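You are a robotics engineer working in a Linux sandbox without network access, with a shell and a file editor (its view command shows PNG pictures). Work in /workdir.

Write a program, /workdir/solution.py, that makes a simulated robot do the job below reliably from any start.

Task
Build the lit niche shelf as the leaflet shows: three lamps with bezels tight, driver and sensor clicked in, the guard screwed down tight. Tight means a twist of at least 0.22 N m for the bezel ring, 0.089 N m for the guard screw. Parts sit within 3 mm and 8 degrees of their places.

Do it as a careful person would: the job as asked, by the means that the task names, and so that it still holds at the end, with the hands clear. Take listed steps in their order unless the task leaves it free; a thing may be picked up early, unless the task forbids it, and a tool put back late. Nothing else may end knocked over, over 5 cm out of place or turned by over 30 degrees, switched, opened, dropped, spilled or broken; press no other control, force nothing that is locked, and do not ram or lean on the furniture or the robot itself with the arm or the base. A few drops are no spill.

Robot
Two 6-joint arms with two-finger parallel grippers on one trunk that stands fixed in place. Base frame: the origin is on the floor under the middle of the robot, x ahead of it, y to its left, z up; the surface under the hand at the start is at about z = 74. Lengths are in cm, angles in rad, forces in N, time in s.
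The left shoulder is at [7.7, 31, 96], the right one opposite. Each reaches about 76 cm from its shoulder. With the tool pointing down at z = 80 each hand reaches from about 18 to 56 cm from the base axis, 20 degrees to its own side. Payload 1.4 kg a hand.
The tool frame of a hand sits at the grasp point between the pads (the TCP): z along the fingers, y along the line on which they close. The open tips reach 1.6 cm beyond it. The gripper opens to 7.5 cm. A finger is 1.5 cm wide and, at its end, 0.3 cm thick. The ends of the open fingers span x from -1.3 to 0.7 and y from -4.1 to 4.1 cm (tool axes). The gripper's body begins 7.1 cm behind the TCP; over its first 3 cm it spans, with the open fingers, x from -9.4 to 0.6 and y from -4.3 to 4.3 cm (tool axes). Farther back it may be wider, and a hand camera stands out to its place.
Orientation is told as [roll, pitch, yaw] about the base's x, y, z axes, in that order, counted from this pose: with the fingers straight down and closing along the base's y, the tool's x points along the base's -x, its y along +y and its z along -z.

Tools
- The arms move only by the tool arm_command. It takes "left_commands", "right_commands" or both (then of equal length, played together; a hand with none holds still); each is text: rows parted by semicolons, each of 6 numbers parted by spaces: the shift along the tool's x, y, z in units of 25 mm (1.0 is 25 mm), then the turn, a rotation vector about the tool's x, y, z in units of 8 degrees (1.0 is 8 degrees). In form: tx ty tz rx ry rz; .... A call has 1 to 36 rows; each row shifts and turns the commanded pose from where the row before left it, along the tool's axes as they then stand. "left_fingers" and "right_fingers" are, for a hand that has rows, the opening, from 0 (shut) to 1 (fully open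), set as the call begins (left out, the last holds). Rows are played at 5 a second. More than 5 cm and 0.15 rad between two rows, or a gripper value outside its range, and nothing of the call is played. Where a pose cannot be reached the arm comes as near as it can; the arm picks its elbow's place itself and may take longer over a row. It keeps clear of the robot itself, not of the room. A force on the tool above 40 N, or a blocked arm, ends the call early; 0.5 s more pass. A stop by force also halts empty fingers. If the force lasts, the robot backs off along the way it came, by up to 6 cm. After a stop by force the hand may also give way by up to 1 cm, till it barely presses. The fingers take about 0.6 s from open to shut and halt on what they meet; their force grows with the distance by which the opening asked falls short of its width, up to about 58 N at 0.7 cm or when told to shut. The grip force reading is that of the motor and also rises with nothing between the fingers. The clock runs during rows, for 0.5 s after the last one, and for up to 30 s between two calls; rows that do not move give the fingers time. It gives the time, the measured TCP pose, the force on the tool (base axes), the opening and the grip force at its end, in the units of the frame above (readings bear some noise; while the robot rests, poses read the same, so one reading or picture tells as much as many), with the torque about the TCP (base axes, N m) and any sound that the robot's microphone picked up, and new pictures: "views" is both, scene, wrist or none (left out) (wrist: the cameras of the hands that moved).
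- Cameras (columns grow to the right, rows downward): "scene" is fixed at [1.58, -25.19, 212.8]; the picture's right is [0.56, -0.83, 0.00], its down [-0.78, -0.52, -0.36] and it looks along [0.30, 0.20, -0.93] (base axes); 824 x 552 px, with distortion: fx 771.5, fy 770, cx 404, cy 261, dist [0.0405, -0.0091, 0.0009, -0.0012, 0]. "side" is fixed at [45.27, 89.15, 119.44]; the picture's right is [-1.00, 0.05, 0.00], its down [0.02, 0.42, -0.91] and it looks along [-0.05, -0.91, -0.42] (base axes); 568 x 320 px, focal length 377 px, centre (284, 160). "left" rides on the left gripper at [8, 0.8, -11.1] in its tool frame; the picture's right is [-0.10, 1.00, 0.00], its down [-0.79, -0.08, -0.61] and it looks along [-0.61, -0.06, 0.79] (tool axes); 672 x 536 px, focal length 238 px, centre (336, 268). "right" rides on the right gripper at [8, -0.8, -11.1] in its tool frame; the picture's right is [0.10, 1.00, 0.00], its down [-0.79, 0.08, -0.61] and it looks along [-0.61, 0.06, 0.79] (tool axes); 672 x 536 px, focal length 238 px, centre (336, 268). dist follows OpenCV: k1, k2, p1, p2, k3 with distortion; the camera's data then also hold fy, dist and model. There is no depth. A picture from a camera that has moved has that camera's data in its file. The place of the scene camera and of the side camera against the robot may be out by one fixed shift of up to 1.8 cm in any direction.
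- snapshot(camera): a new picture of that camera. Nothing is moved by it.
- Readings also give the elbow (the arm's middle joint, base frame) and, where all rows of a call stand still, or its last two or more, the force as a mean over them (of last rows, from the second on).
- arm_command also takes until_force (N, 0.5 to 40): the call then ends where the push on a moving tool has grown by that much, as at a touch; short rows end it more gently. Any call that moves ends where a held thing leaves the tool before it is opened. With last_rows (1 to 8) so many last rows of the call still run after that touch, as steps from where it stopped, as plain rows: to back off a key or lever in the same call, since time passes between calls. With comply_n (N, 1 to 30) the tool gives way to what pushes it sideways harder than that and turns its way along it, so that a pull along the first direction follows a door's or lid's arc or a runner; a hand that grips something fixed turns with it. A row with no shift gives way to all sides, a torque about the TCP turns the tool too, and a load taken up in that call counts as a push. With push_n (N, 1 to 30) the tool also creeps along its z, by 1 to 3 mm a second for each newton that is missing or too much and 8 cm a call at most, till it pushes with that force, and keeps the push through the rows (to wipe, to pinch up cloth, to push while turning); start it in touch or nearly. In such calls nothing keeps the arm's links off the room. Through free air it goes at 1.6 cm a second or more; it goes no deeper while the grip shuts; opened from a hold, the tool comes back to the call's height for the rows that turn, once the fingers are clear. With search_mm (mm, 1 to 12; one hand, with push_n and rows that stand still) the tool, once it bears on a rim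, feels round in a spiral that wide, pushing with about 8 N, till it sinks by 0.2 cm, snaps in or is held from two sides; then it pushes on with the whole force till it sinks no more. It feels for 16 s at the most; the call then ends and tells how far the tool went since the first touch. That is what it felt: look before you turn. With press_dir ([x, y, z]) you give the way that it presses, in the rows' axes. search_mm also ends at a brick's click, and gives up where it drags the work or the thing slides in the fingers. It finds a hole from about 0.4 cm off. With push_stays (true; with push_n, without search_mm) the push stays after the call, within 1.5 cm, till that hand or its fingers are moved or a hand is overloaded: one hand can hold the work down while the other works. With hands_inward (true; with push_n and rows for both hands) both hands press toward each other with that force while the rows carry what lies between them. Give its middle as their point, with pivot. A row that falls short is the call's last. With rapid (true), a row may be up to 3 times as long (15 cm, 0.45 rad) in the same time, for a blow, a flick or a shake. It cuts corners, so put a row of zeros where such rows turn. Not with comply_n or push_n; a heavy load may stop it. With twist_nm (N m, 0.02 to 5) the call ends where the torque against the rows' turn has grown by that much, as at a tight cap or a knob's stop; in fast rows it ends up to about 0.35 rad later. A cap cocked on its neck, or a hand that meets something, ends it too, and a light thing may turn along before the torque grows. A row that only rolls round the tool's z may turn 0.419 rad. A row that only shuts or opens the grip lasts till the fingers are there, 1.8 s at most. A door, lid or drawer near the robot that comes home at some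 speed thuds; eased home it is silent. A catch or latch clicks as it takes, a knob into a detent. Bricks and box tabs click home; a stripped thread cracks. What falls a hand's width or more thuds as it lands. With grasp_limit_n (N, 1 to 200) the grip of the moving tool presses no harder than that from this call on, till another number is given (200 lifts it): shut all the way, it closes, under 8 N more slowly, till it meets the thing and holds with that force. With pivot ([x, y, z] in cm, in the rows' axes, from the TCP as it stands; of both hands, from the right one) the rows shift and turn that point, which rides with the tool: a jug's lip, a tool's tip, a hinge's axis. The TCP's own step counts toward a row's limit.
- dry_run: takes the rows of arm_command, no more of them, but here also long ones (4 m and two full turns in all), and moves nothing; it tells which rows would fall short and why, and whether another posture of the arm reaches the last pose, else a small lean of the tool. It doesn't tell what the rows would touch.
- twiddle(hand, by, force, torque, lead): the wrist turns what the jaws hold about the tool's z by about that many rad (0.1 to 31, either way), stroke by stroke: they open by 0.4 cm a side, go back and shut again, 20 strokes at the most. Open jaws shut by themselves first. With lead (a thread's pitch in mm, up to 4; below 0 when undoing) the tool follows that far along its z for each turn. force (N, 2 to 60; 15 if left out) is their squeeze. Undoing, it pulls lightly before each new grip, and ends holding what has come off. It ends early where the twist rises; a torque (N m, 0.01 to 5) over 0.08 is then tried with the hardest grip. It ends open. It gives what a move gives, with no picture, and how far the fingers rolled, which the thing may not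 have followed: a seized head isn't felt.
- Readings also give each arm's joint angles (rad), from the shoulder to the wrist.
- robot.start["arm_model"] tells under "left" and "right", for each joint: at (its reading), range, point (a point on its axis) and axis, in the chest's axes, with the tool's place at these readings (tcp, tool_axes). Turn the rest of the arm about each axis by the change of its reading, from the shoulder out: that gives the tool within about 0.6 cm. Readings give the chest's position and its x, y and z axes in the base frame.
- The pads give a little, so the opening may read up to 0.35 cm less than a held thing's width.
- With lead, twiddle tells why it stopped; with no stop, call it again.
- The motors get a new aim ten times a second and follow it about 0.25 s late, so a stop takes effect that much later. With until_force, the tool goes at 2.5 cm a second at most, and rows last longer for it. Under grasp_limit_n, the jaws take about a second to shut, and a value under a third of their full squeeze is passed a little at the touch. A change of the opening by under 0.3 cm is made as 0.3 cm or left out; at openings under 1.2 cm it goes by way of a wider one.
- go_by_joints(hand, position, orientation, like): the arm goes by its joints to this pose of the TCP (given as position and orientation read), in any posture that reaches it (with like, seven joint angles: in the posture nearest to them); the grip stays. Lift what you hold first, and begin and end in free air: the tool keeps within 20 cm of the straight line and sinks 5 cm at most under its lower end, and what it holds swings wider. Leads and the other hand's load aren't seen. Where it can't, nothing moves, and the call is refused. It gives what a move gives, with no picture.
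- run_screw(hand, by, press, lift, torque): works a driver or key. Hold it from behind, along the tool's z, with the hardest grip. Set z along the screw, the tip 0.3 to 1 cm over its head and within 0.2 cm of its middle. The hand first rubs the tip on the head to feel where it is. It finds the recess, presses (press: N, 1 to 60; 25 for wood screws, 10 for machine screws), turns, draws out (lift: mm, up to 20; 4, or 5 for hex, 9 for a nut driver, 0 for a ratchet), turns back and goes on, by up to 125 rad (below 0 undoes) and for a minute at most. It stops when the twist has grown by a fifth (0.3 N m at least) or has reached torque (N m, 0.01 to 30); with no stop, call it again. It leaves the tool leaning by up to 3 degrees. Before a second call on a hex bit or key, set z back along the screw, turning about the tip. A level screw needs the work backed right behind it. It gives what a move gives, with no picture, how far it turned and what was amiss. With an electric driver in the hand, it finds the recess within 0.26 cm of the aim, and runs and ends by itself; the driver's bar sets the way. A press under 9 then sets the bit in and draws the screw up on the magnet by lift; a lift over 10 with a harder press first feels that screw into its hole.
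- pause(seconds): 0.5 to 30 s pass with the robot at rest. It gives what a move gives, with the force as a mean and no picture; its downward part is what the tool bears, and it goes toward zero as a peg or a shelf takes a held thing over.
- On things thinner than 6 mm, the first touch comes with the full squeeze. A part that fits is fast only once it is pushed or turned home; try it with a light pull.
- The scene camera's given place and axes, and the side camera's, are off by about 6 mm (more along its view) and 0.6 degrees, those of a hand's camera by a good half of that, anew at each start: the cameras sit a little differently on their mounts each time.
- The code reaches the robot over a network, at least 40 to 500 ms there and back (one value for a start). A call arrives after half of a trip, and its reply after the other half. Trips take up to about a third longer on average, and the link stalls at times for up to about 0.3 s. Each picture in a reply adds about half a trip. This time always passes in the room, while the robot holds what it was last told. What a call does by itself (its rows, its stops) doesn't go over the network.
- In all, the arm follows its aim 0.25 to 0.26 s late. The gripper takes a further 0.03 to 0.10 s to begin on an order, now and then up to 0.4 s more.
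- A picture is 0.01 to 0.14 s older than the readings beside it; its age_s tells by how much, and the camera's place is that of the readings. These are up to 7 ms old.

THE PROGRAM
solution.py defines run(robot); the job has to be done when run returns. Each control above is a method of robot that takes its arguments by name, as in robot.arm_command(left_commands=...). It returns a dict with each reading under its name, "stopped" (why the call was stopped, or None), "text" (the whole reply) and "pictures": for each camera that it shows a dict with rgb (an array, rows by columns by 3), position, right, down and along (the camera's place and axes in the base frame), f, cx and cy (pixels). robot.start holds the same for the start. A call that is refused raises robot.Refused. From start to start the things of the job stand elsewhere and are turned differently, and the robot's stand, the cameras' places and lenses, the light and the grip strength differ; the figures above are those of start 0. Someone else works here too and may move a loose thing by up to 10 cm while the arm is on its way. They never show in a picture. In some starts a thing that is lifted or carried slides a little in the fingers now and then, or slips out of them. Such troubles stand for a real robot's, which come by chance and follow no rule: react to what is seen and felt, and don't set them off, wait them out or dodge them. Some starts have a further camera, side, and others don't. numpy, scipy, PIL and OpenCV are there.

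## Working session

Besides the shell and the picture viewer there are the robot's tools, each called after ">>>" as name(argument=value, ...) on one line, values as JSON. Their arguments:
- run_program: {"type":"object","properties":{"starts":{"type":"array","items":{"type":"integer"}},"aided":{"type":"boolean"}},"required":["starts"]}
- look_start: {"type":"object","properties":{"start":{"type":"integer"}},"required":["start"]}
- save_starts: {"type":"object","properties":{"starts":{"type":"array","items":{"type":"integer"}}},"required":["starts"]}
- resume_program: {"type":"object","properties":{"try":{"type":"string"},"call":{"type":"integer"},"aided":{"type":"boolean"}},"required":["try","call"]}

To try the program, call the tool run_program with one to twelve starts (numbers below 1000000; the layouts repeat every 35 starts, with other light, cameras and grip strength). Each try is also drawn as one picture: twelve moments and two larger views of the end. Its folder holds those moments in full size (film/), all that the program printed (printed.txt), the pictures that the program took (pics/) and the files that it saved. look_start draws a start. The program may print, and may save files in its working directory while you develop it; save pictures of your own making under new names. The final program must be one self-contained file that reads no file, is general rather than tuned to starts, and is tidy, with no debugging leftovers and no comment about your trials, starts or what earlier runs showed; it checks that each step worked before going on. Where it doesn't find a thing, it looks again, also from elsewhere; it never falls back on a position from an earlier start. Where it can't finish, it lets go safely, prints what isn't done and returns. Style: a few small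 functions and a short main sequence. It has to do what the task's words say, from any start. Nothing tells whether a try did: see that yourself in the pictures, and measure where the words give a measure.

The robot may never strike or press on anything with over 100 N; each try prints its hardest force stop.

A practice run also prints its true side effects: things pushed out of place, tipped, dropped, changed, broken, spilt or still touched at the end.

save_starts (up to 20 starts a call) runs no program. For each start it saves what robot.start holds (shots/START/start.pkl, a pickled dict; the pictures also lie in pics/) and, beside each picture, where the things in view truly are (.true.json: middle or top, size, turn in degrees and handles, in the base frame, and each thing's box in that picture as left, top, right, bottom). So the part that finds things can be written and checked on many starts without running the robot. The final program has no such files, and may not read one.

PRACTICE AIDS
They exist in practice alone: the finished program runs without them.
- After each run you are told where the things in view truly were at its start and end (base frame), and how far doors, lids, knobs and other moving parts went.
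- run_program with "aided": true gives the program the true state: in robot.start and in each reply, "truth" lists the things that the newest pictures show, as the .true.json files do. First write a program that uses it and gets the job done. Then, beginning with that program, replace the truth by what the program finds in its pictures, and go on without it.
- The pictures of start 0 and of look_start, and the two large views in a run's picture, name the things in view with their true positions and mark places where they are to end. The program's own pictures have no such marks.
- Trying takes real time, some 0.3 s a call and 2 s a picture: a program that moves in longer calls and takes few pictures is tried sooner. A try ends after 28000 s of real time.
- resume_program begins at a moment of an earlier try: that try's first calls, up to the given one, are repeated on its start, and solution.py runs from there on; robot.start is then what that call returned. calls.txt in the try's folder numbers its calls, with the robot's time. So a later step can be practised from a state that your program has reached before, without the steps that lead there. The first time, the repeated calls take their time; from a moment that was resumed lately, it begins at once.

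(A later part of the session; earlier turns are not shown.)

```bash
cd /workdir && cat src/a_geom.py src/b_vision.py src/c_models.py
```

```text
from dataclasses import dataclass

import cv2
import numpy as np
from scipy.linalg import block_diag
from scipy.spatial.transform import Rotation

TABLE = 74.0
X, Y, Z = np.eye(3)
PI = np.pi


class Trouble(Exception):
    """A step did not work out."""


class Stopped(Trouble):
    """A move ended early."""


# ---------------------------------------------------------------- poses (4 x 4, cm and rad)

def move(x=0.0, y=0.0, z=0.0):
    T = np.eye(4)
    T[:3, 3] = x, y, z
    return T


def turn(vector):
    T = np.eye(4)
    T[:3, :3] = cv2.Rodrigues(np.array(vector, float))[0]
    return T


def inv(T):
    out = np.eye(4)
    out[:3, :3] = T[:3, :3].T
    out[:3, 3] = -T[:3, 3] @ T[:3, :3]
    return out


def step_of(T):
    """Shift and rotation vector of a pose."""
    return np.r_[T[:3, 3], Rotation.from_matrix(T[:3, :3]).as_rotvec()]


def pose_of(step):
    return move(*step[:3]) @ turn(step[3:])


def carry(T, points):
    return np.asarray(points) @ T[:3, :3].T + T[:3, 3]


def carry_all(poses, points):
    return points @ np.swapaxes(poses[..., :3, :3], -1, -2) + poses[..., None, :3, 3]


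def between(A, B, t):
    return A @ pose_of(t * step_of(inv(A) @ B))


def raised(T, height):
    return move(z=height) @ T


def norm(v):
    return np.linalg.norm(v, axis=-1)


def yaw_of(T):
    return np.arctan2(T[1, 0], T[0, 0])


def tilt_of(T):
    return np.arccos(np.clip(T[..., 2, 2], -1, 1))


def wrap(angle):
    return (angle + PI) % (2 * PI) - PI


def span(reach, step):
    n = round(reach / step)
    return np.arange(-n, n + 1) * step


def shifted(T, xs, ys, zs=(0.0,)):
    """The pose, shifted over a grid in the base's axes."""
    grid = np.stack(np.meshgrid(xs, ys, zs), -1).reshape(-1, 3)
    poses = np.tile(T, (len(grid), 1, 1))
    poses[:, :3, 3] += grid
    return poses


def gap(T, half, points):
    """How far these points lie, seen from above, outside a rectangle round the pose."""
    c, s = np.cos(yaw_of(T)), np.sin(yaw_of(T))
    return norm(np.maximum(abs((points[..., :2] - T[:2, 3]) @ [[c, -s], [s, c]]) - half, 0))


def hand_at(point, yaw, tilt=0.0):
    """The tool at this point, fingers down, turned by `yaw` and then tilted so that its camera sinks."""
    return move(*point) @ turn(yaw * Z) @ turn(-tilt * Y) @ DOWN


# ---------------------------------------------------------------- the arms' kinematics

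DOWN = np.diag([-1.0, 1.0, -1.0, 1.0])
SIDES = {"left": 1, "right": -1}
LOW = np.array([-2.58, -1.536, 0.30, -1.536, 0.035, -2.059])
HIGH = np.array([2.58, 2.059, 3.054, 1.536, 3.107, 2.059])
UPPER_ARM, FOREARM, WRIST, HAND = 26.4, np.array([24.5, 0, 6.0]), 7.4, np.array([4.4, 0, 16.63])


def links(q, sign):
    """The frames of the six joints, then that of the tool."""
    out = [move(6, 30 * sign, 96) @ turn(-sign * q[0] * Z)]
    out.append(out[-1] @ move(2) @ turn(q[1] * Y))
    out.append(out[-1] @ move(z=UPPER_ARM) @ turn((q[2] - PI / 2) * Y))
    out.append(out[-1] @ move(*FOREARM) @ turn((q[3] - PI / 2) * Y))
    out.append(out[-1] @ move(z=-WRIST) @ turn(sign * (q[4] - PI / 2) * X))
    out.append(out[-1] @ turn(sign * q[5] * Z))
    return out + [out[-1] @ DOWN @ move(*HAND)]


def forward(q, sign):
    return links(q, sign)[-1]


def inverse(T, sign):
    """Joint angles for a pose or a stack of poses; the elbow's angle is negative where it is too far."""
    wrist = T[..., :3, 3] - T[..., :3, :3] @ HAND - [6, 30 * sign, 96]
    swing = np.arctan2(wrist[..., 1], wrist[..., 0])
    R = T[..., :3, :3] * [-1, 1, -1]
    c, s = np.cos(swing)[..., None], np.sin(swing)[..., None]
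    ahead, across = c * R[..., 0, :] + s * R[..., 1, :], c * R[..., 1, :] - s * R[..., 0, :]
    pitch = np.arctan2(ahead[..., 2], R[..., 2, 2])
    lean = -np.arcsin(np.clip(across[..., 2], -1, 1))
    roll = np.arctan2(across[..., 0], across[..., 1])
    x = norm(wrist[..., :2]) - 2 + WRIST * np.sin(pitch)
    z = wrist[..., 2] + WRIST * np.cos(pitch)
    a, b = UPPER_ARM, norm(FOREARM)
    cosine = (x * x + z * z - a * a - b * b) / (2 * a * b)
    bend = np.arccos(np.clip(cosine, -1, 1))
    shoulder = np.arctan2(x, z) - np.arctan2(b * np.sin(bend), a + b * np.cos(bend))
    elbow = np.where(cosine > 1, -cosine, bend + np.arctan2(FOREARM[2], FOREARM[0]))
    return np.stack([-sign * swing, shoulder, elbow, pitch - shoulder - elbow + PI, PI / 2 + sign * lean,
                     sign * roll], -1)


def jacobian(q, sign):
    """How the tool shifts (m) and turns for each joint, in the base's axes."""
    *joints, tool = links(q, sign)
    axes = [-sign * Z, Y, Y, Y, sign * X, sign * Z]
    axes = np.array([F[:3, :3] @ a for F, a in zip(joints, axes)])
    return np.r_[np.cross(axes, [(tool - F)[:3, 3] / 100 for F in joints]).T, axes.T]


# ---------------------------------------------------------------- pictures and edge models

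class View:
    """A picture with the pose of its camera and a mask of what the gripper leaves free."""

    def __init__(self, picture, pose=None):
        self.rgb = picture["rgb"]
        self.image = cv2.GaussianBlur(self.rgb.astype(np.float32), (0, 0), 0.6)
        self.free = np.ones(self.rgb.shape[:2], np.float32)
        self.focal = np.array([picture["f"], picture.get("fy", picture["f"])])
        self.centre = np.array([picture["cx"], picture["cy"]]) - 0.5
        self.dist = picture.get("dist")
        if pose is None:
            pose = move(*picture["position"])
            axes = np.array([picture["right"], picture["down"], picture["along"]]).T
            pose[:3, :3] = Rotation.from_matrix(axes).as_matrix()
        self.pose = pose

    @property
    def eye(self):
        return self.pose[:3, 3]

    def project(self, points):
        local = (points - self.eye) @ self.pose[:3, :3]
        u = local[..., :2] / np.maximum(local[..., 2:], 0.01)
        if self.dist is not None:
            k1, k2, p1, p2, k3 = self.dist
            x, y = u[..., 0], u[..., 1]
            r = x * x + y * y
            g = 1 + r * (k1 + r * (k2 + r * k3))
            u = np.stack([x * g + 2 * p1 * x * y + p2 * (r + 2 * x * x),
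                          y * g + p1 * (r + 2 * y * y) + 2 * p2 * x * y], -1)
        return u * self.focal + self.centre

    def hide(self, points, margin=2):
        """Mask the outline of these points."""
        hull = cv2.convexHull(np.clip(self.project(points), -3000, 3000).round().astype(np.int32))
        cv2.fillConvexPoly(self.free, hull, 0)
        cv2.polylines(self.free, [hull], True, 0, 2 * margin + 1)


def sample(image, pixels):
    """The image at these places; zero outside it."""
    flat = np.asarray(pixels, np.float32).reshape(-1, 2)
    padded = np.r_[flat, np.zeros((-len(flat) % 512, 2), np.float32)].reshape(-1, 512, 2)
    out = cv2.remap(image, padded, None, cv2.INTER_LINEAR).reshape((-1,) + image.shape[2:])
    return out[:len(flat)].reshape(pixels.shape[:-1] + image.shape[2:])


# An edge model has a row for each point: place, direction along the edge, direction across it,
# and the mix of red, green and blue that rises in that direction.
LIGHTER = np.array([0.6, 0.4, 0.0])
BLUER = np.array([0.0, 0.0, 1.0])
PALER = np.array([-1.15, 0.75, 0.75])


def arc(centre, radius, rises, n=32, start=0.0, end=2 * PI):
    a = start + (np.arange(n) + 0.5) / n * (end - start)
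    out = np.c_[np.cos(a), np.sin(a), 0 * a]
    return np.c_[centre + radius * out, np.cross(Z, out), out, np.tile(rises, (n, 1))]


def line(a, b, across, rises, step=0.5):
    a, b = np.array(a, float), np.array(b, float)
    n = max(1, round(norm(b - a) / step))
    t = (np.arange(n)[:, None] + 0.5) / n
    return np.c_[a + t * (b - a), np.tile(np.r_[(b - a) / norm(b - a), across, rises], (n, 1))]


def rectangle(centre, x, y, rises, step=0.5, corner=0.15):
    c = np.array(centre, float)
    sides = [line(c + s * x * X - (y - corner) * Y, c + s * x * X + (y - corner) * Y, s * X, rises, step) for s in (-1, 1)]
    sides += [line(c + s * y * Y - (x - corner) * X, c + s * y * Y + (x - corner) * X, s * Y, rises, step) for s in (-1, 1)]
    return np.vstack(sides)


def drum(eye, radius, top, bottom, rises, n=36):
    """The outline of a cylinder about z, seen from `eye`."""
    facing = np.arctan2(eye[1], eye[0])
    half = np.arccos(min(1, radius / (norm(eye[:2]) + 1e-9)))
    rows = []
    for z, seen in ((top, eye[2] > top), (bottom, eye[2] < bottom)):
        a, b = (half, 2 * PI - half) if seen else (-half, half)
        rows.append(arc(z * Z, radius, rises, round(n * (b - a) / 2 / PI), facing + a, facing + b))
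    if half > 0.5:
        for a in (facing - half, facing + half):
            out = np.array([np.cos(a), np.sin(a), 0])
            rows.append(line(radius * out + top * Z, radius * out + bottom * Z, out, rises, 2 * PI * radius / n))
    return np.vstack(rows)


def placed(T, edges):
    return np.c_[carry(T, edges[:, :3]), edges[:, 3:6] @ T[:3, :3].T, edges[:, 6:9] @ T[:3, :3].T, edges[:, 9:]]


def unhidden(edges, eye, T, half, radius, height=3.0):
    """The edge points that a prism with its top at `T` leaves in sight."""
    points = carry(inv(T), edges[:, :3])
    ways = carry(inv(T), eye) - points
    rays = points + np.geomspace(0.1, 5, 20)[:, None, None] * ways / norm(ways)[:, None]
    return edges[~((gap(move(), half, rays) < radius) & (abs(rays[..., 2] + height / 2) < height / 2)).any(0)]


def draw_edges(view, edges, poses):
    """Pixel, direction along and direction across for each edge point, at one pose or a stack of poses."""
    R = np.swapaxes(poses[..., :3, :3], -1, -2)
    points = carry_all(poses, edges[:, :3])
    u = view.project(points)
    along = view.project(points + 0.01 * edges[:, 3:6] @ R) - u
    along /= norm(along)[..., None] + 1e-12
    across = along[..., ::-1] * [1, -1]
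    outward = view.project(points + 0.01 * edges[:, 6:9] @ R) - u
    return u, along, across * np.sign((across * outward).sum(-1, keepdims=True))


def find_edges(view, edges, T, reach):
    """For each edge point the best matching edge within reach: its pixel, its normal and a weight."""
    u, along, across = draw_edges(view, edges, T)
    s = np.arange(-reach - 1, reach + 1.01, 0.5)
    strip = u[:, None] + s[:, None] * across[:, None]
    colours = sum(sample(view.image, strip + k * along[:, None]) for k in (-1, 0, 1)) / 3
    level = (colours * edges[:, None, 9:]).sum(-1)
    rise = level[:, 2:] - level[:, :-2]
    before, at, after, s = rise[:, :-2], rise[:, 1:-1], rise[:, 2:], s[2:-2]
    peaks = at * (at >= before) * (at >= after) * (sample(view.free, strip[:, 2:-2]) > 0.9)
    best = np.arange(len(u)), np.argmax(peaks * np.exp(-0.5 * (s / reach) ** 2), 1)
    offset = s[best[1]] + 0.25 * (before - after)[best] / np.minimum((before - 2 * at + after)[best], -1e-6)
    seen = (sample(view.free, u) > 0.9) & (sample(view.free, u + 3 * across) + sample(view.free, u - 3 * across) > 0.9)
    weight = np.minimum(peaks[best] / 15, 1) * (peaks[best] > 2.5) * seen
    return u + np.where(weight > 0, offset, 0)[:, None] * across, across, weight, seen


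class Fit:
    """The pose at which a model's edges follow those of the pictures, and how well they do.

    `model` gives the edges for a place of the eye in its own frame. The pose is held to `guess` within
    `spread` (shifts and turns along `axes`, else along the guess's own axes).
    """

    def __init__(self, views, model, guess, spread, reaches=(5, 3, 2, 2), start=None, axes=None):
        T, swell = (guess if start is None else start), 0.0
        prior = np.diag(np.r_[1 / np.array(spread, float) ** 2, 1 / 0.15 ** 2])
        if axes is not None:
            turned = np.eye(7)
            turned[:6, :6] = np.kron(np.eye(2), axes[:3, :3].T @ guess[:3, :3])
            prior = turned.T @ prior @ turned
        for reach in reaches:
            self.edges = [model(carry(inv(T), view.eye)) for view in views]
            matches = [find_edges(view, edges, T, reach) for view, edges in zip(views, self.edges)]
            weight, seen = (np.concatenate([match[k] for match in matches]) for k in (2, 3))
            for k in range(3):
                rows = np.vstack([self.misses(*each, T) for each in zip(views, self.edges, matches)])
                J, miss = rows[:, :7], rows[:, 7] - swell * rows[:, 6]
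                w = weight / (1 + (miss / max(0.45, reach / (1.5 + 1.5 * k))) ** 2) ** 2 / 0.5 ** 2
                sure = J.T @ (J * w[:, None])
                back = np.r_[step_of(inv(T) @ guess), -swell]
                change = np.linalg.solve(sure + prior, J.T @ (w * miss) + prior @ back)
                T, swell = T @ pose_of(change[:6]), swell + change[6]
        self.pose, self.sure = T, sure[:6, :6]
        self.agrees = (weight > 0) & (abs(miss) < 0.8)
        self.count = int(self.agrees.sum())
        self.share = self.count / max(seen.sum(), 1)
        self.score = (weight * np.exp(-(miss / 0.8) ** 2)).sum()

    @staticmethod
    def misses(view, edges, match, T):
        """For each edge point: how its miss depends on the pose and on the glare of light areas, then the miss."""
        found, across = match[:2]
        points = carry(T, edges[:, :3])
        u = view.project(points)
        slope = np.stack([((view.project(points + 1e-3 * a) - u) * across).sum(1) * 1e3 for a in T[:3, :3].T], 1)
        return np.c_[slope, np.cross(edges[:, :3], slope), np.sign(edges[:, 9:].sum(1)), ((found - u) * across).sum(1)]


def edge_scores(view, edges, poses, blur=1.5):
    """How well the picture's edges follow the model at each of these poses."""
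    u, _, across = draw_edges(view, edges, poses)
    image = cv2.GaussianBlur(view.image, (0, 0), blur)
    ahead, behind = u + blur * across, u - blur * across
    rise = ((sample(image, ahead) - sample(image, behind)) * edges[:, 9:]).sum(-1)
    free = np.minimum(sample(view.free, ahead), sample(view.free, behind)) > 0.9
    return (np.tanh(rise / 20) * free).sum(-1)


# ---------------------------------------------------------------- shapes of the gripper and the shelf

CAMERA = {"left": pose_of([8.04, 0.785, -11.13, -0.496, -0.548, 1.601]),
          "right": pose_of([8.04, -0.785, -11.13, -0.533, -0.484, 1.415])}
FINGER_INSIDE = np.array([[0.45, 0.02, 1.55], [-0.55, 0.02, 1.51], [-0.87, 0.02, 1.27], [-1.11, 0.02, 0.92],
                          [-1.61, 0.03, 0.33], [-2.13, 0.04, -0.24], [-2.9, 0.09, -1.08], [-3.66, 0.15, -1.89],
                          [-4.43, 0.2, -2.74]])
FINGER_OUTSIDE = np.array([[0.52, 0.3, 1.34], [0.52, 0.43, 0.69], [0.53, 0.55, 0.0], [0.55, 0.69, -0.81],
                           [0.55, 0.83, -1.39], [0.58, 1.04, -1.93], [0.59, 1.43, -2.86], [0.58, 1.93, -4.04],
                           [0.55, 2.24, -4.71], [0.47, 2.5, -5.41]])
FINGER_ROOT = np.array([[0.5, 2.6, -7.0], [0.5, 0.3, -7.0], [-7.0, 0.3, -5.5]])


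def on_finger(points, width, sign):
    return (np.asarray(points) + width / 2 * Y) * [1, sign, 1]


def hand_points(width):
    """Points on the fingers, the gripper's body and its camera."""
    sides = ((1.55, -0.55, 0.3), (1.0, -1.05, 0.4), (0.2, -1.7, 0.55), (-1.1, -2.9, 0.8), (-2.8, -4.4, 1.4), (-5.5, -7, 2.5))
    finger = [p for z, x, y in sides for p in ([0.53, y, z], [x, 0.25, z], [0.53, 0, z])]
    body = [[x, y, -7.1] for x in (-9.4, -4.4, 0.6) for y in (-4.3, 0, 4.3)]
    camera = [[x, y, z] for x, z in ((9.3, -11.8), (6.6, -10.2)) for y in (-2.2, 0, 2.2)]
    return np.vstack([on_finger(finger, width, 1), on_finger(finger, width, -1), body, camera])


def finger_edges(width):
    rows = []
    for sign in (-1, 1):
        for outline, across in ((FINGER_INSIDE, -Y), (FINGER_OUTSIDE, Y)):
            p = on_finger(outline, width, sign)
            rows += [line(a, b, sign * across, LIGHTER, 0.2) for a, b in zip(p, p[1:])]
        rows.append(line(*on_finger([[0.51, 0.05, 1.55], [0.51, 0.25, 1.55]], width, sign), X + Z, LIGHTER, 0.07))
    return np.vstack(rows)


LAMPS = [np.array([x, -4.2, 0]) for x in (-9.6, 0, 9.6)]
KEY = np.array([0, 3.7, 0])
POCKET = np.array([-3.2, 4.8, 0])
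SCREW_HOLES = [POCKET + 7.3 * s * X for s in (-1, 1)]
SENSOR_HOLE = np.array([10.8, 4.8, 0])
SHELF_TOP = TABLE + 2.8


def shelf_edges():
    rows = [arc(c, 2.635, LIGHTER) for c in LAMPS] + [arc(c + KEY, 0.315, LIGHTER, 8) for c in LAMPS]
    rows += [arc(c, 0.21, LIGHTER, 8) for c in SCREW_HOLES] + [arc(SENSOR_HOLE, 0.81, LIGHTER, 16)]
    rows += [rectangle(POCKET, 5.535, 1.84, LIGHTER), rectangle([0, 0, 0], 15, 8.5, BLUER - 0.7 * X, 1.0, 0.5)]
    for s in (-1, 1):
        h = 0.155 * s
        rows += [line([a, 1.5 + h, 0], [b, 1.5 + h, 0], s * Y, -BLUER) for a, b in ((-9.2, -0.5), (0.5, 9.1))]
        rows += [line([x + h, a, 0], [x + h, b, 0], s * X, -BLUER, 0.3) for x, a, b in
                 ((-9.6, 0.1, 1.2), (0, 0.1, 1.2), (0, 1.8, 2.8), (9.6, 0.1, 1.2), (10.8, 1.8, 3.7))]
    return np.vstack(rows)


SHELF_EDGES = shelf_edges()


# ---------------------------------------------------------------- shapes of the parts; each has its top at z = 0

def housing_edges(eye):
    tab = [line([0.6 * s, 3.0, -1], [0.6 * s, 4.1, -1], s * X, -PALER, 0.14) for s in (-1, 1)]
    tab.append(line([-0.45, 4.2, -1], [0.45, 4.2, -1], Y, -PALER, 0.14))
    flange = arc([0, 0, -1], 2.9, -PALER, 48, PI / 2 + 0.25, 2.5 * PI - 0.25)
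    return np.vstack([arc([0, 0, 0], 2.13, LIGHTER, 44), unhidden(np.vstack([flange] + tab), eye, move(), 0, 2.6)])


def module_edges(eye):
    marks = [rectangle([1.405 * s, 0, 0.01], 0.3, 0.11, LIGHTER, 0.12, 0.05) for s in (-1, 1)]
    return np.vstack([arc([0, 0, 0], 2.08, -PALER, 44), arc([0, 0, 0.03], 0.87, BLUER, 24)] + marks)


def diffuser_edges(eye):
    return arc([0, 0, 0], 2.41, -PALER, 64)


def bezel_edges(eye):
    facing = np.arctan2(eye[1], eye[0])
    return np.vstack([drum(eye, 2.85, 0, -2.3, LIGHTER, 60), arc([0, 0, 0], 2.05, -LIGHTER, 16, facing - 1, facing + 1)])


def sensor_edges(eye):
    stem = unhidden(drum(eye, 0.76, -1.0, -2.2, -PALER, 24), eye, move(), 0, 1.15, 1.0)
    if eye[2] > 0:
        face = np.vstack([arc([0, 0, -0.02], 1.02, -PALER, 28), arc([0, 0, 0.03], 0.37, LIGHTER, 16)])
        return face if eye[2] > 0.6 * norm(eye) else np.r_[face, stem]
    flange = unhidden(arc([0, 0, -1.0], 1.05, -PALER, 28), eye, move(z=-1.0), 0, 0.85, 1.2)
    return np.r_[flange, arc([0, 0, -2.2], 0.76, -LIGHTER, 24)]


def driver_edges(eye):
    return np.vstack([rectangle([0, 0, 0], 5.5, 1.8, -PALER), rectangle([3.7, 0, 0], 0.8, 0.4, BLUER, 0.15, 0.08)])


def guard_edges(eye):
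    top = rectangle([0, 0, 0], 5.85, 2.12, -PALER)
    top = top[abs(top[:, 1]) > 1.1]
    wall = ((eye - top[:, :3]) * top[:, 6:9]).sum(1) > 2
    foot = placed(move(z=-1.3), top[wall])
    top[wall, 9:], foot[:, 9:] = -LIGHTER, LIGHTER
    rows = [top, foot]
    for s in (-1, 1):
        rows += [line([x + 0.12 * s, -1.1, 0], [x + 0.12 * s, 1.1, 0], s * X, LIGHTER, 0.7) for x in span(4, 0.8)]
        rows += [line([x - 0.05, 1.3 * s, 0], [x + 0.05, 1.3 * s, 0], s * Y, LIGHTER) for x in span(4, 0.8)]
        tab = [line([6.1 * s, y, -1.15], [8.1 * s, y, -1.15], y / 0.95 * Y, -PALER, 0.3) for y in (-0.95, 0.95)]
        tab.append(line([8.2 * s, -0.8, -1.15], [8.2 * s, 0.8, -1.15], s * X, -PALER, 0.25))
        rows.append(unhidden(np.vstack(tab), eye, move(), (5.85, 2.15), 0.1))
    return np.vstack(rows)


# Colours as lightness and blueness over the table's wood, then how far each may be off.
BLACK, METAL, GREY = (-1.0, 0.33, 0.45, 0.17), (0.0, 0.31, 0.45, 0.12), (-0.25, 0.37, 0.25, 0.12)
WHITE, CREAM, YELLOW = (0.36, 0.3, 0.22, 0.12), (0.36, 0.15, 0.16, 0.07), (0.2, -0.85, 0.3, 0.6)
SENSOR_TOP = (0.3, 0.4, 0.35, 0.3)
TABLE_WOOD, SHADED, ORANGE = (-0.05, 0.0, 0.22, 0.12), (-0.4, 0.02, 0.6, 0.17), (-0.15, -0.22, 0.4, 0.14)


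@dataclass(eq=False)
class Kind:
    """A kind of part. Seen from above it is a rectangle of half sides `half`, grown by `radius`."""
    name: str
    radius: float
    height: float
    looks: list             # colours, each with the distances from the rectangle between which it shows
    edges: object
    width: float            # between the pads
    depth: float            # how far the fingers reach down its sides
    seats: list = ()        # where its top belongs on the shelf
    entry: float = 0.0      # how far over its seat it meets the rim of its hole
    short: float = 0.0      # how far over its seat it stays till it is pressed or turned home
    ways: int = 0           # in how many turns it fits; 0 for all
    half: tuple = (0, 0)
    handles: tuple = ((0, 0),)
    weight: float = 0.0
    leans: float = 0.0      # how far it may lean where it lies
    lying: tuple = None     # the height of its top's middle and its tilt when it lies on its side

    def outline(self):
        a = np.arange(16) * PI / 8 + 0.01
        out = np.c_[np.cos(a), np.sin(a)]
        rim = np.c_[self.radius * out + np.sign(out) * self.half, 0 * a]
        return np.r_[rim, rim - self.height * Z]


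def over(points, height):
    return [move(*point + height * Z) for point in points]


SHELF = Kind("shelf", 0.5, 2.8, [(ORANGE, 0, 0.3)], lambda eye: SHELF_EDGES, 4.68, 1.0,
             ways=1, half=(14.5, 8), handles=((0.1, 0.7),), weight=8.0)
HOUSING = Kind("lamp housing", 2.9, 2.6, [(BLACK, 0, 1.4), (METAL, 2.2, 2.6)], housing_edges, 4.88, 0.75,
               over(LAMPS, 1.2), 1.4, ways=1, leans=0.35)
MODULE = Kind("light module", 2.1, 2.4, [(YELLOW, 0, 0.6), (WHITE, 1.2, 1.8)], module_edges, 4.1, 0.75,
              over(LAMPS, 2.1), 1.5, ways=2, leans=0.8)
DIFFUSER = Kind("diffuser", 2.45, 1.2, [(CREAM, 0, 2.2)], diffuser_edges, 4.76, 0.8, over(LAMPS, 2.4), 0.9,
                leans=0.3)
BEZEL = Kind("bezel ring", 2.85, 2.3, [(BLACK, 2.0, 2.7), (SHADED, 3.6, 4.2)], bezel_edges, 5.62, 1.2,
             over(LAMPS, 2.7), 2.0, 0.45, leans=0.3)
SENSOR = Kind("touch sensor", 1.1, 2.2, [(SENSOR_TOP, 0, 0.9), (SHADED, 1.6, 2.1), (SHADED, 1.6, 2.1)], sensor_edges,
              2.05, 0.55, over([SENSOR_HOLE], 1.0), 1.2, 0.4, leans=0.3, lying=(1.2, 1.45))
DRIVER = Kind("plug-in driver", 0.3, 3.2, [(WHITE, 0, 0.2)], driver_edges, 3.55, 0.8, over([POCKET], 1.0), 2.2, 0.5,
              ways=1, half=(5.2, 1.5), handles=((2.0, 0), (0, 0)))
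GUARD = Kind("driver guard", 0.3, 1.3, [(GREY, 0, 0.2)], guard_edges, 4.25, 0.95, over([POCKET], 1.3), 1.0,
             ways=2, half=(5.55, 1.85), handles=((0, 0), (3, 0), (-3, 0)))
SCREW = Kind("guard screw", 0.4, 1.31, [], None, 0.8, 0.155, over(SCREW_HOLES, 0.46), 1.0, 0.75,
             lying=(0.45, 1.38))
PARTS = [HOUSING, MODULE, DIFFUSER, BEZEL, SENSOR, DRIVER, GUARD, SCREW]


@dataclass(eq=False)
class Part:
    kind: Kind
    pose: np.ndarray

    @property
    def middle(self):
        return carry(self.pose, -self.kind.height / 2 * Z)

    def distance(self, points):
        """How far these points lie outside it, seen from above."""
        centre = move(*self.middle) @ turn(yaw_of(self.pose) * Z)
        return np.maximum(gap(centre, self.kind.half, points) - self.kind.radius, 0)
```

```bash
cd /workdir && cat src/d_arm.py
```

```text
# ---------------------------------------------------------------- one arm

OPEN = 7.5
CLEAR = 81.3
STIFFNESS = np.array([80.0, 80.0, 80.0, 10.0, 10.0, 10.0])
BACKLASH = np.array([1.7, 0, 0, 0, 0, 0.5]) / 1000
# An arm's errors: the zeros of its six joints, then a shift and a tilt of the whole arm.
USUAL_ERRORS = np.array([0, 0.005, 0, 0, 0, 0, 0, 0, 0.3, 0, -0.012])
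ERROR_SPREAD = np.array([0.012, 0.009, 0.009, 0.05, 0.035, 0.05, 3, 3, 3, 0.006, 0.006])


class Arm:
    """An arm with soft joints. `q` are its joints as read, `aim` as commanded, `pose` is where the tool truly is."""

    def __init__(self, robot, side):
        self.robot, self.side, self.sign = robot, side, SIDES[side]
        self.shoulder = np.array([6.0, 30 * self.sign])
        self.mount = CAMERA[side]
        self.set_errors(USUAL_ERRORS)
        self.q, self.play, self.bias = None, np.zeros(6), np.zeros(6)
        self.load = None        # what it holds, as a part whose pose is in the tool's frame
        self.weight = 0.0
        self.parked = self.clicked = False
        self.read(robot.start)
        self.aim = self.q

    def set_errors(self, errors):
        middle = move(42, 20 * self.sign, 82)
        self.offset, self.frame = errors[:6], middle @ pose_of(np.r_[errors[6:], 0]) @ inv(middle)

    def first_doubt(self):
        """The covariance of its errors, which leave the tool within a centimetre or so in front of the robot."""
        sure = np.diag(1 / ERROR_SPREAD ** 2)
        for x, y in ((30, 10), (48, 10), (48, 35), (30, 45)):
            J = 100 * jacobian(inverse(hand_at([x, y * self.sign, 82], 0), self.sign), self.sign)[:3]
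            J = np.c_[J, np.eye(3), np.cross([X, Y], [x - 42, (y - 20) * self.sign, 0]).T]
            sure += J.T @ J / 0.7 ** 2
        return np.linalg.inv(sure)

    def read(self, reply):
        tool = move(*reply[self.side + "_position"])
        tool[:3, :3] = Rotation.from_euler("xyz", reply[self.side + "_orientation"]).as_matrix()
        q = inverse(tool @ DOWN, self.sign)
        if self.q is not None:
            self.play = np.clip(self.play + self.q - q, -BACKLASH, BACKLASH)
        self.q, self.reply = q, reply
        self.width, self.squeeze = reply[self.side + "_width"], reply[self.side + "_grasp_force"]

    def slack(self, q):
        """What the true joint angles have over the readings: zero errors and sag."""
        s, e, w, r = np.moveaxis(q[..., 1:5], -1, 0)
        reach = UPPER_ARM * np.sin(s) - FOREARM[0] * np.sin(-s - e) - FOREARM[2] * np.cos(s + e)
        return self.offset + np.stack([0 * s, 0.00026 * (reach - 33), 0 * s, 0.011 * np.sin(s + e + w),
                                       0.0107 * np.cos(r), 0 * s], -1)

    @property
    def joints(self):
        return self.q + self.slack(self.q) + self.play

    @property
    def pose(self):
        return self.frame @ forward(self.joints, self.sign)

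    def margins(self, poses):
        """The angle that each joint has left at these poses, both in truth and as it is read."""
        q = inverse(inv(self.frame) @ poses, self.sign)
        both = np.array([q - self.slack(q), inverse(poses, self.sign)])
        return np.minimum(both - LOW, HIGH - both).min(0)

    def within_reach(self, T, margin=0.13):
        """The pose, drawn toward the shoulder as far as is needed to leave the elbow this angle."""
        back = np.r_[self.shoulder - T[:2, 3], 0] / norm(self.shoulder - T[:2, 3])
        while self.margins(T)[2] < margin and norm(self.shoulder - T[:2, 3]) > 20:
            T = move(*0.2 * back) @ T
        return T

    def aim_at(self, T, push=0.0):
        """The joint command that brings the tool to a pose, where it then pushes down with this many N."""
        T = self.within_reach(move(*T[:3, 3]) @ pose_of(self.bias) @ move(*-T[:3, 3]) @ T, 0.02)
        true = inverse(inv(self.frame) @ T, self.sign)
        bend = jacobian(true, self.sign)[2] * (self.weight - push) / STIFFNESS
        return np.clip(true - self.slack(true) + bend, LOW + 0.005, HIGH - 0.005)

    def send(self, aims, width=None, rest=0, **options):
        """Command these joint angles one after the other."""
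        rows = []
        for aim in aims:
            n = int(abs(aim - self.aim).max() / 0.25) + 1
            while True:
                poses = [forward(q, self.sign) for q in np.linspace(self.aim, aim, n + 1)]
                steps = np.array([step_of(inv(a) @ b) for a, b in zip(poses, poses[1:])])
                excess = max(norm(steps[:, :3]).max() / 4, norm(steps[:, 3:]).max() / 0.14)
                if excess <= 1:
                    break
                n = int(n * excess) + 1
            rows += list(steps)
            self.aim = aim
        self.run_rows(rows + [np.zeros(6)] * rest, width, **options)

    def run_rows(self, rows, width=None, **options):
        self.parked = False
        if width is not None:
            options[self.side + "_fingers"] = float(np.clip(width / OPEN, 0, 1))
        rows = [" ".join(f"{v:.6f}" for v in row / np.repeat([2.5, np.radians(8)], 3)) for row in rows]
        for first in range(0, len(rows), 36):
            self.read(self.robot.arm_command(**{self.side + "_commands": ";".join(rows[first:first + 36])}, **options))
            trace("send", self)
            self.clicked |= "snap" in self.reply["text"] or "click" in self.reply["text"]
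            if self.reply["stopped"] or "out of reach" in self.reply["text"]:
                self.aim = self.q
                raise Stopped(f"the {self.side} arm was stopped: {self.reply['stopped']}")

    def straight(self, goal, step=2.0, **options):
        here = self.pose
        whole = step_of(inv(here) @ goal)
        n = int(max(norm(whole[:3]) / step, norm(whole[3:]) / 0.1)) + 1
        self.send([self.aim_at(between(here, goal, t)) for t in np.arange(1, n + 1) / n], **options)

    def aloft(self, T):
        """The pose, raised till the hand and its load clear all that stands on the table."""
        points = hand_points(self.width)
        if self.load:
            points = np.r_[points, carry(self.load.pose, self.load.kind.outline())]
        return self.within_reach(raised(T, max(0, CLEAR - carry(T, points)[:, 2].min())))

    def travel(self, goal, **options):
        """Go up, across and down."""
        here = self.pose
        whole = step_of(inv(here) @ goal)
        if norm(whole[3:]) < 0.1 and norm((goal - here)[:2, 3]) < 2.5 and goal[2, 3] > here[2, 3] - 1:
            return self.straight(goal, **options)
        ends = [inverse(self.aloft(T), self.sign) for T in (here, goal)]
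        path = [self.aloft(forward(q, self.sign)) for q in np.linspace(*ends, int(abs(ends[1] - ends[0]).max() / 0.11) + 2)]
        path = [path[0]] * int(path[0][2, 3] > here[2, 3] + 1) + path + [path[-1]] * int(path[-1][2, 3] > goal[2, 3] + 1)
        self.bias = self.bias / 2
        self.send([self.aim_at(T) for T in path + [goal]], **options)

    def lower(self, goal, height=1.0, **options):
        """Come down on a pose from above, always in the same way; gives the tool's miss."""
        heights = np.r_[height, np.linspace(height, 0, round(height / 0.55) + 1)]
        self.send([self.aim_at(raised(goal, z)) for z in heights], rest=1, **options)
        pose = self.pose
        return np.r_[(pose - goal)[:3, 3], goal[:3, :3] @ step_of(inv(goal) @ pose)[3:]]

    def rehearse(self, goal, within=0.05, tries=3):
        """Come down in free air, to learn by how much the tool misses."""
        for k in range(tries):
            miss = self.lower(goal)
            trace("rehearse", miss * [10, 10, 10, 57, 57, 57])
            good = norm(miss[:3] * [1, 1, 0.5]) < within
            self.bias = self.bias - np.clip(miss, -1, 1) * np.repeat([0.9, 0.6], 3) / (1 + 0.6 * k + good)
            if good:
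                break

    def press(self, force, at=None, rest=1, **options):
        self.send([self.aim_at(self.pose if at is None else at, force)], rest=rest, **options)

    def open(self, width):
        self.send([], width=width, rest=2)

    def shut(self, force):
        """Close the fingers gently, then squeeze with this many N."""
        self.send([], width=0, rest=4, grasp_limit_n=min(force, 12))
        for more in (0, 3, -3, 150):
            if self.squeeze > min(0.8 * force, 40) or self.width < 0.3:
                break
            self.send([], width=0, rest=2, grasp_limit_n=force + more)

    def jump(self, goal):
        """Go to a pose by the joints, which also makes the commanded pose known again after a stop."""
        self.bias = np.zeros(6)
        aim = self.aim_at(goal)
        told = forward(aim, self.sign)
        angles = Rotation.from_matrix((told @ DOWN)[:3, :3]).as_euler("xyz")
        self.read(self.robot.go_by_joints(hand=self.side, position=told[:3, 3].tolist(), orientation=angles.tolist()))
        self.aim = aim

    def park(self):
        """Go out of the scene camera's way."""
        if not self.parked:
            goal = hand_at([22, 50 * self.sign, 92], 0.8 * self.sign)
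            if self.pose[2, 3] < 90:
                self.travel(raised(goal, -1))
            self.jump(goal)
            self.parked = True

    def viewpoint(self, point, swing=0.0, height=6.0):
        """A pose from which the hand's camera sees this point well."""
        way = point[:2] - self.shoulder
        tilt = np.clip((norm(way) - 45) / 38, 0, 0.6)
        return self.within_reach(hand_at(point + height * Z, np.arctan2(way[1], way[0]) + swing, tilt))

    def look(self):
        self.send([], rest=1, views="wrist")
        view = View(self.reply["pictures"][self.side], self.pose @ self.mount)
        for sign in (-1, 1):
            for part in (np.r_[FINGER_INSIDE[:6], FINGER_OUTSIDE[:5]],
                         np.r_[FINGER_INSIDE[4:], FINGER_OUTSIDE[4:], FINGER_ROOT]):
                view.hide(carry(self.pose, on_finger(part, self.width, sign)))
        view.hide(carry(self.pose, [[x, y, -6.2] for x in (0.3, -40) for y in (-7, 7)] + [[6, y, -14] for y in (-7, 7)]))
        return view

    def outline(self):
        """Sets of points whose hulls cover the arm."""
        frames, cube = links(self.joints, self.sign), shifted(move(), *[(-4.5, 4.5)] * 3)[:, :3, 3]
        limbs = [np.r_[frames[a][:3, 3] + cube, frames[b][:3, 3] + cube] for a, b in ((0, 2), (2, 3), (3, 5))]
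        return limbs + [carry(self.pose, [[x, y, z] for x, z in ((1, 2), (-10, -6), (11, -10), (0, -18)) for y in (-5.5, 5.5)])]

    def calibrate_camera(self, picture):
        """Find how the camera sits on the hand, from the outline of the fingers."""
        view, edges = View(picture, CAMERA[self.side]), finger_edges(self.width)
        poses = shifted(move(), span(0.9, 0.1), span(0.9, 0.1), span(0.6, 0.3))
        start = poses[np.argmax(edge_scores(view, edges[::2], poses))]
        fit = Fit([view], lambda eye: edges, move(), [0.3] * 3 + [0.005] * 3, (5, 3, 2, 2, 2), start)
        trace("camera", self.side, fit.share, step_of(fit.pose))
        if fit.share > 0.75:
            self.mount = inv(fit.pose) @ CAMERA[self.side]
        return fit.share > 0.75
```

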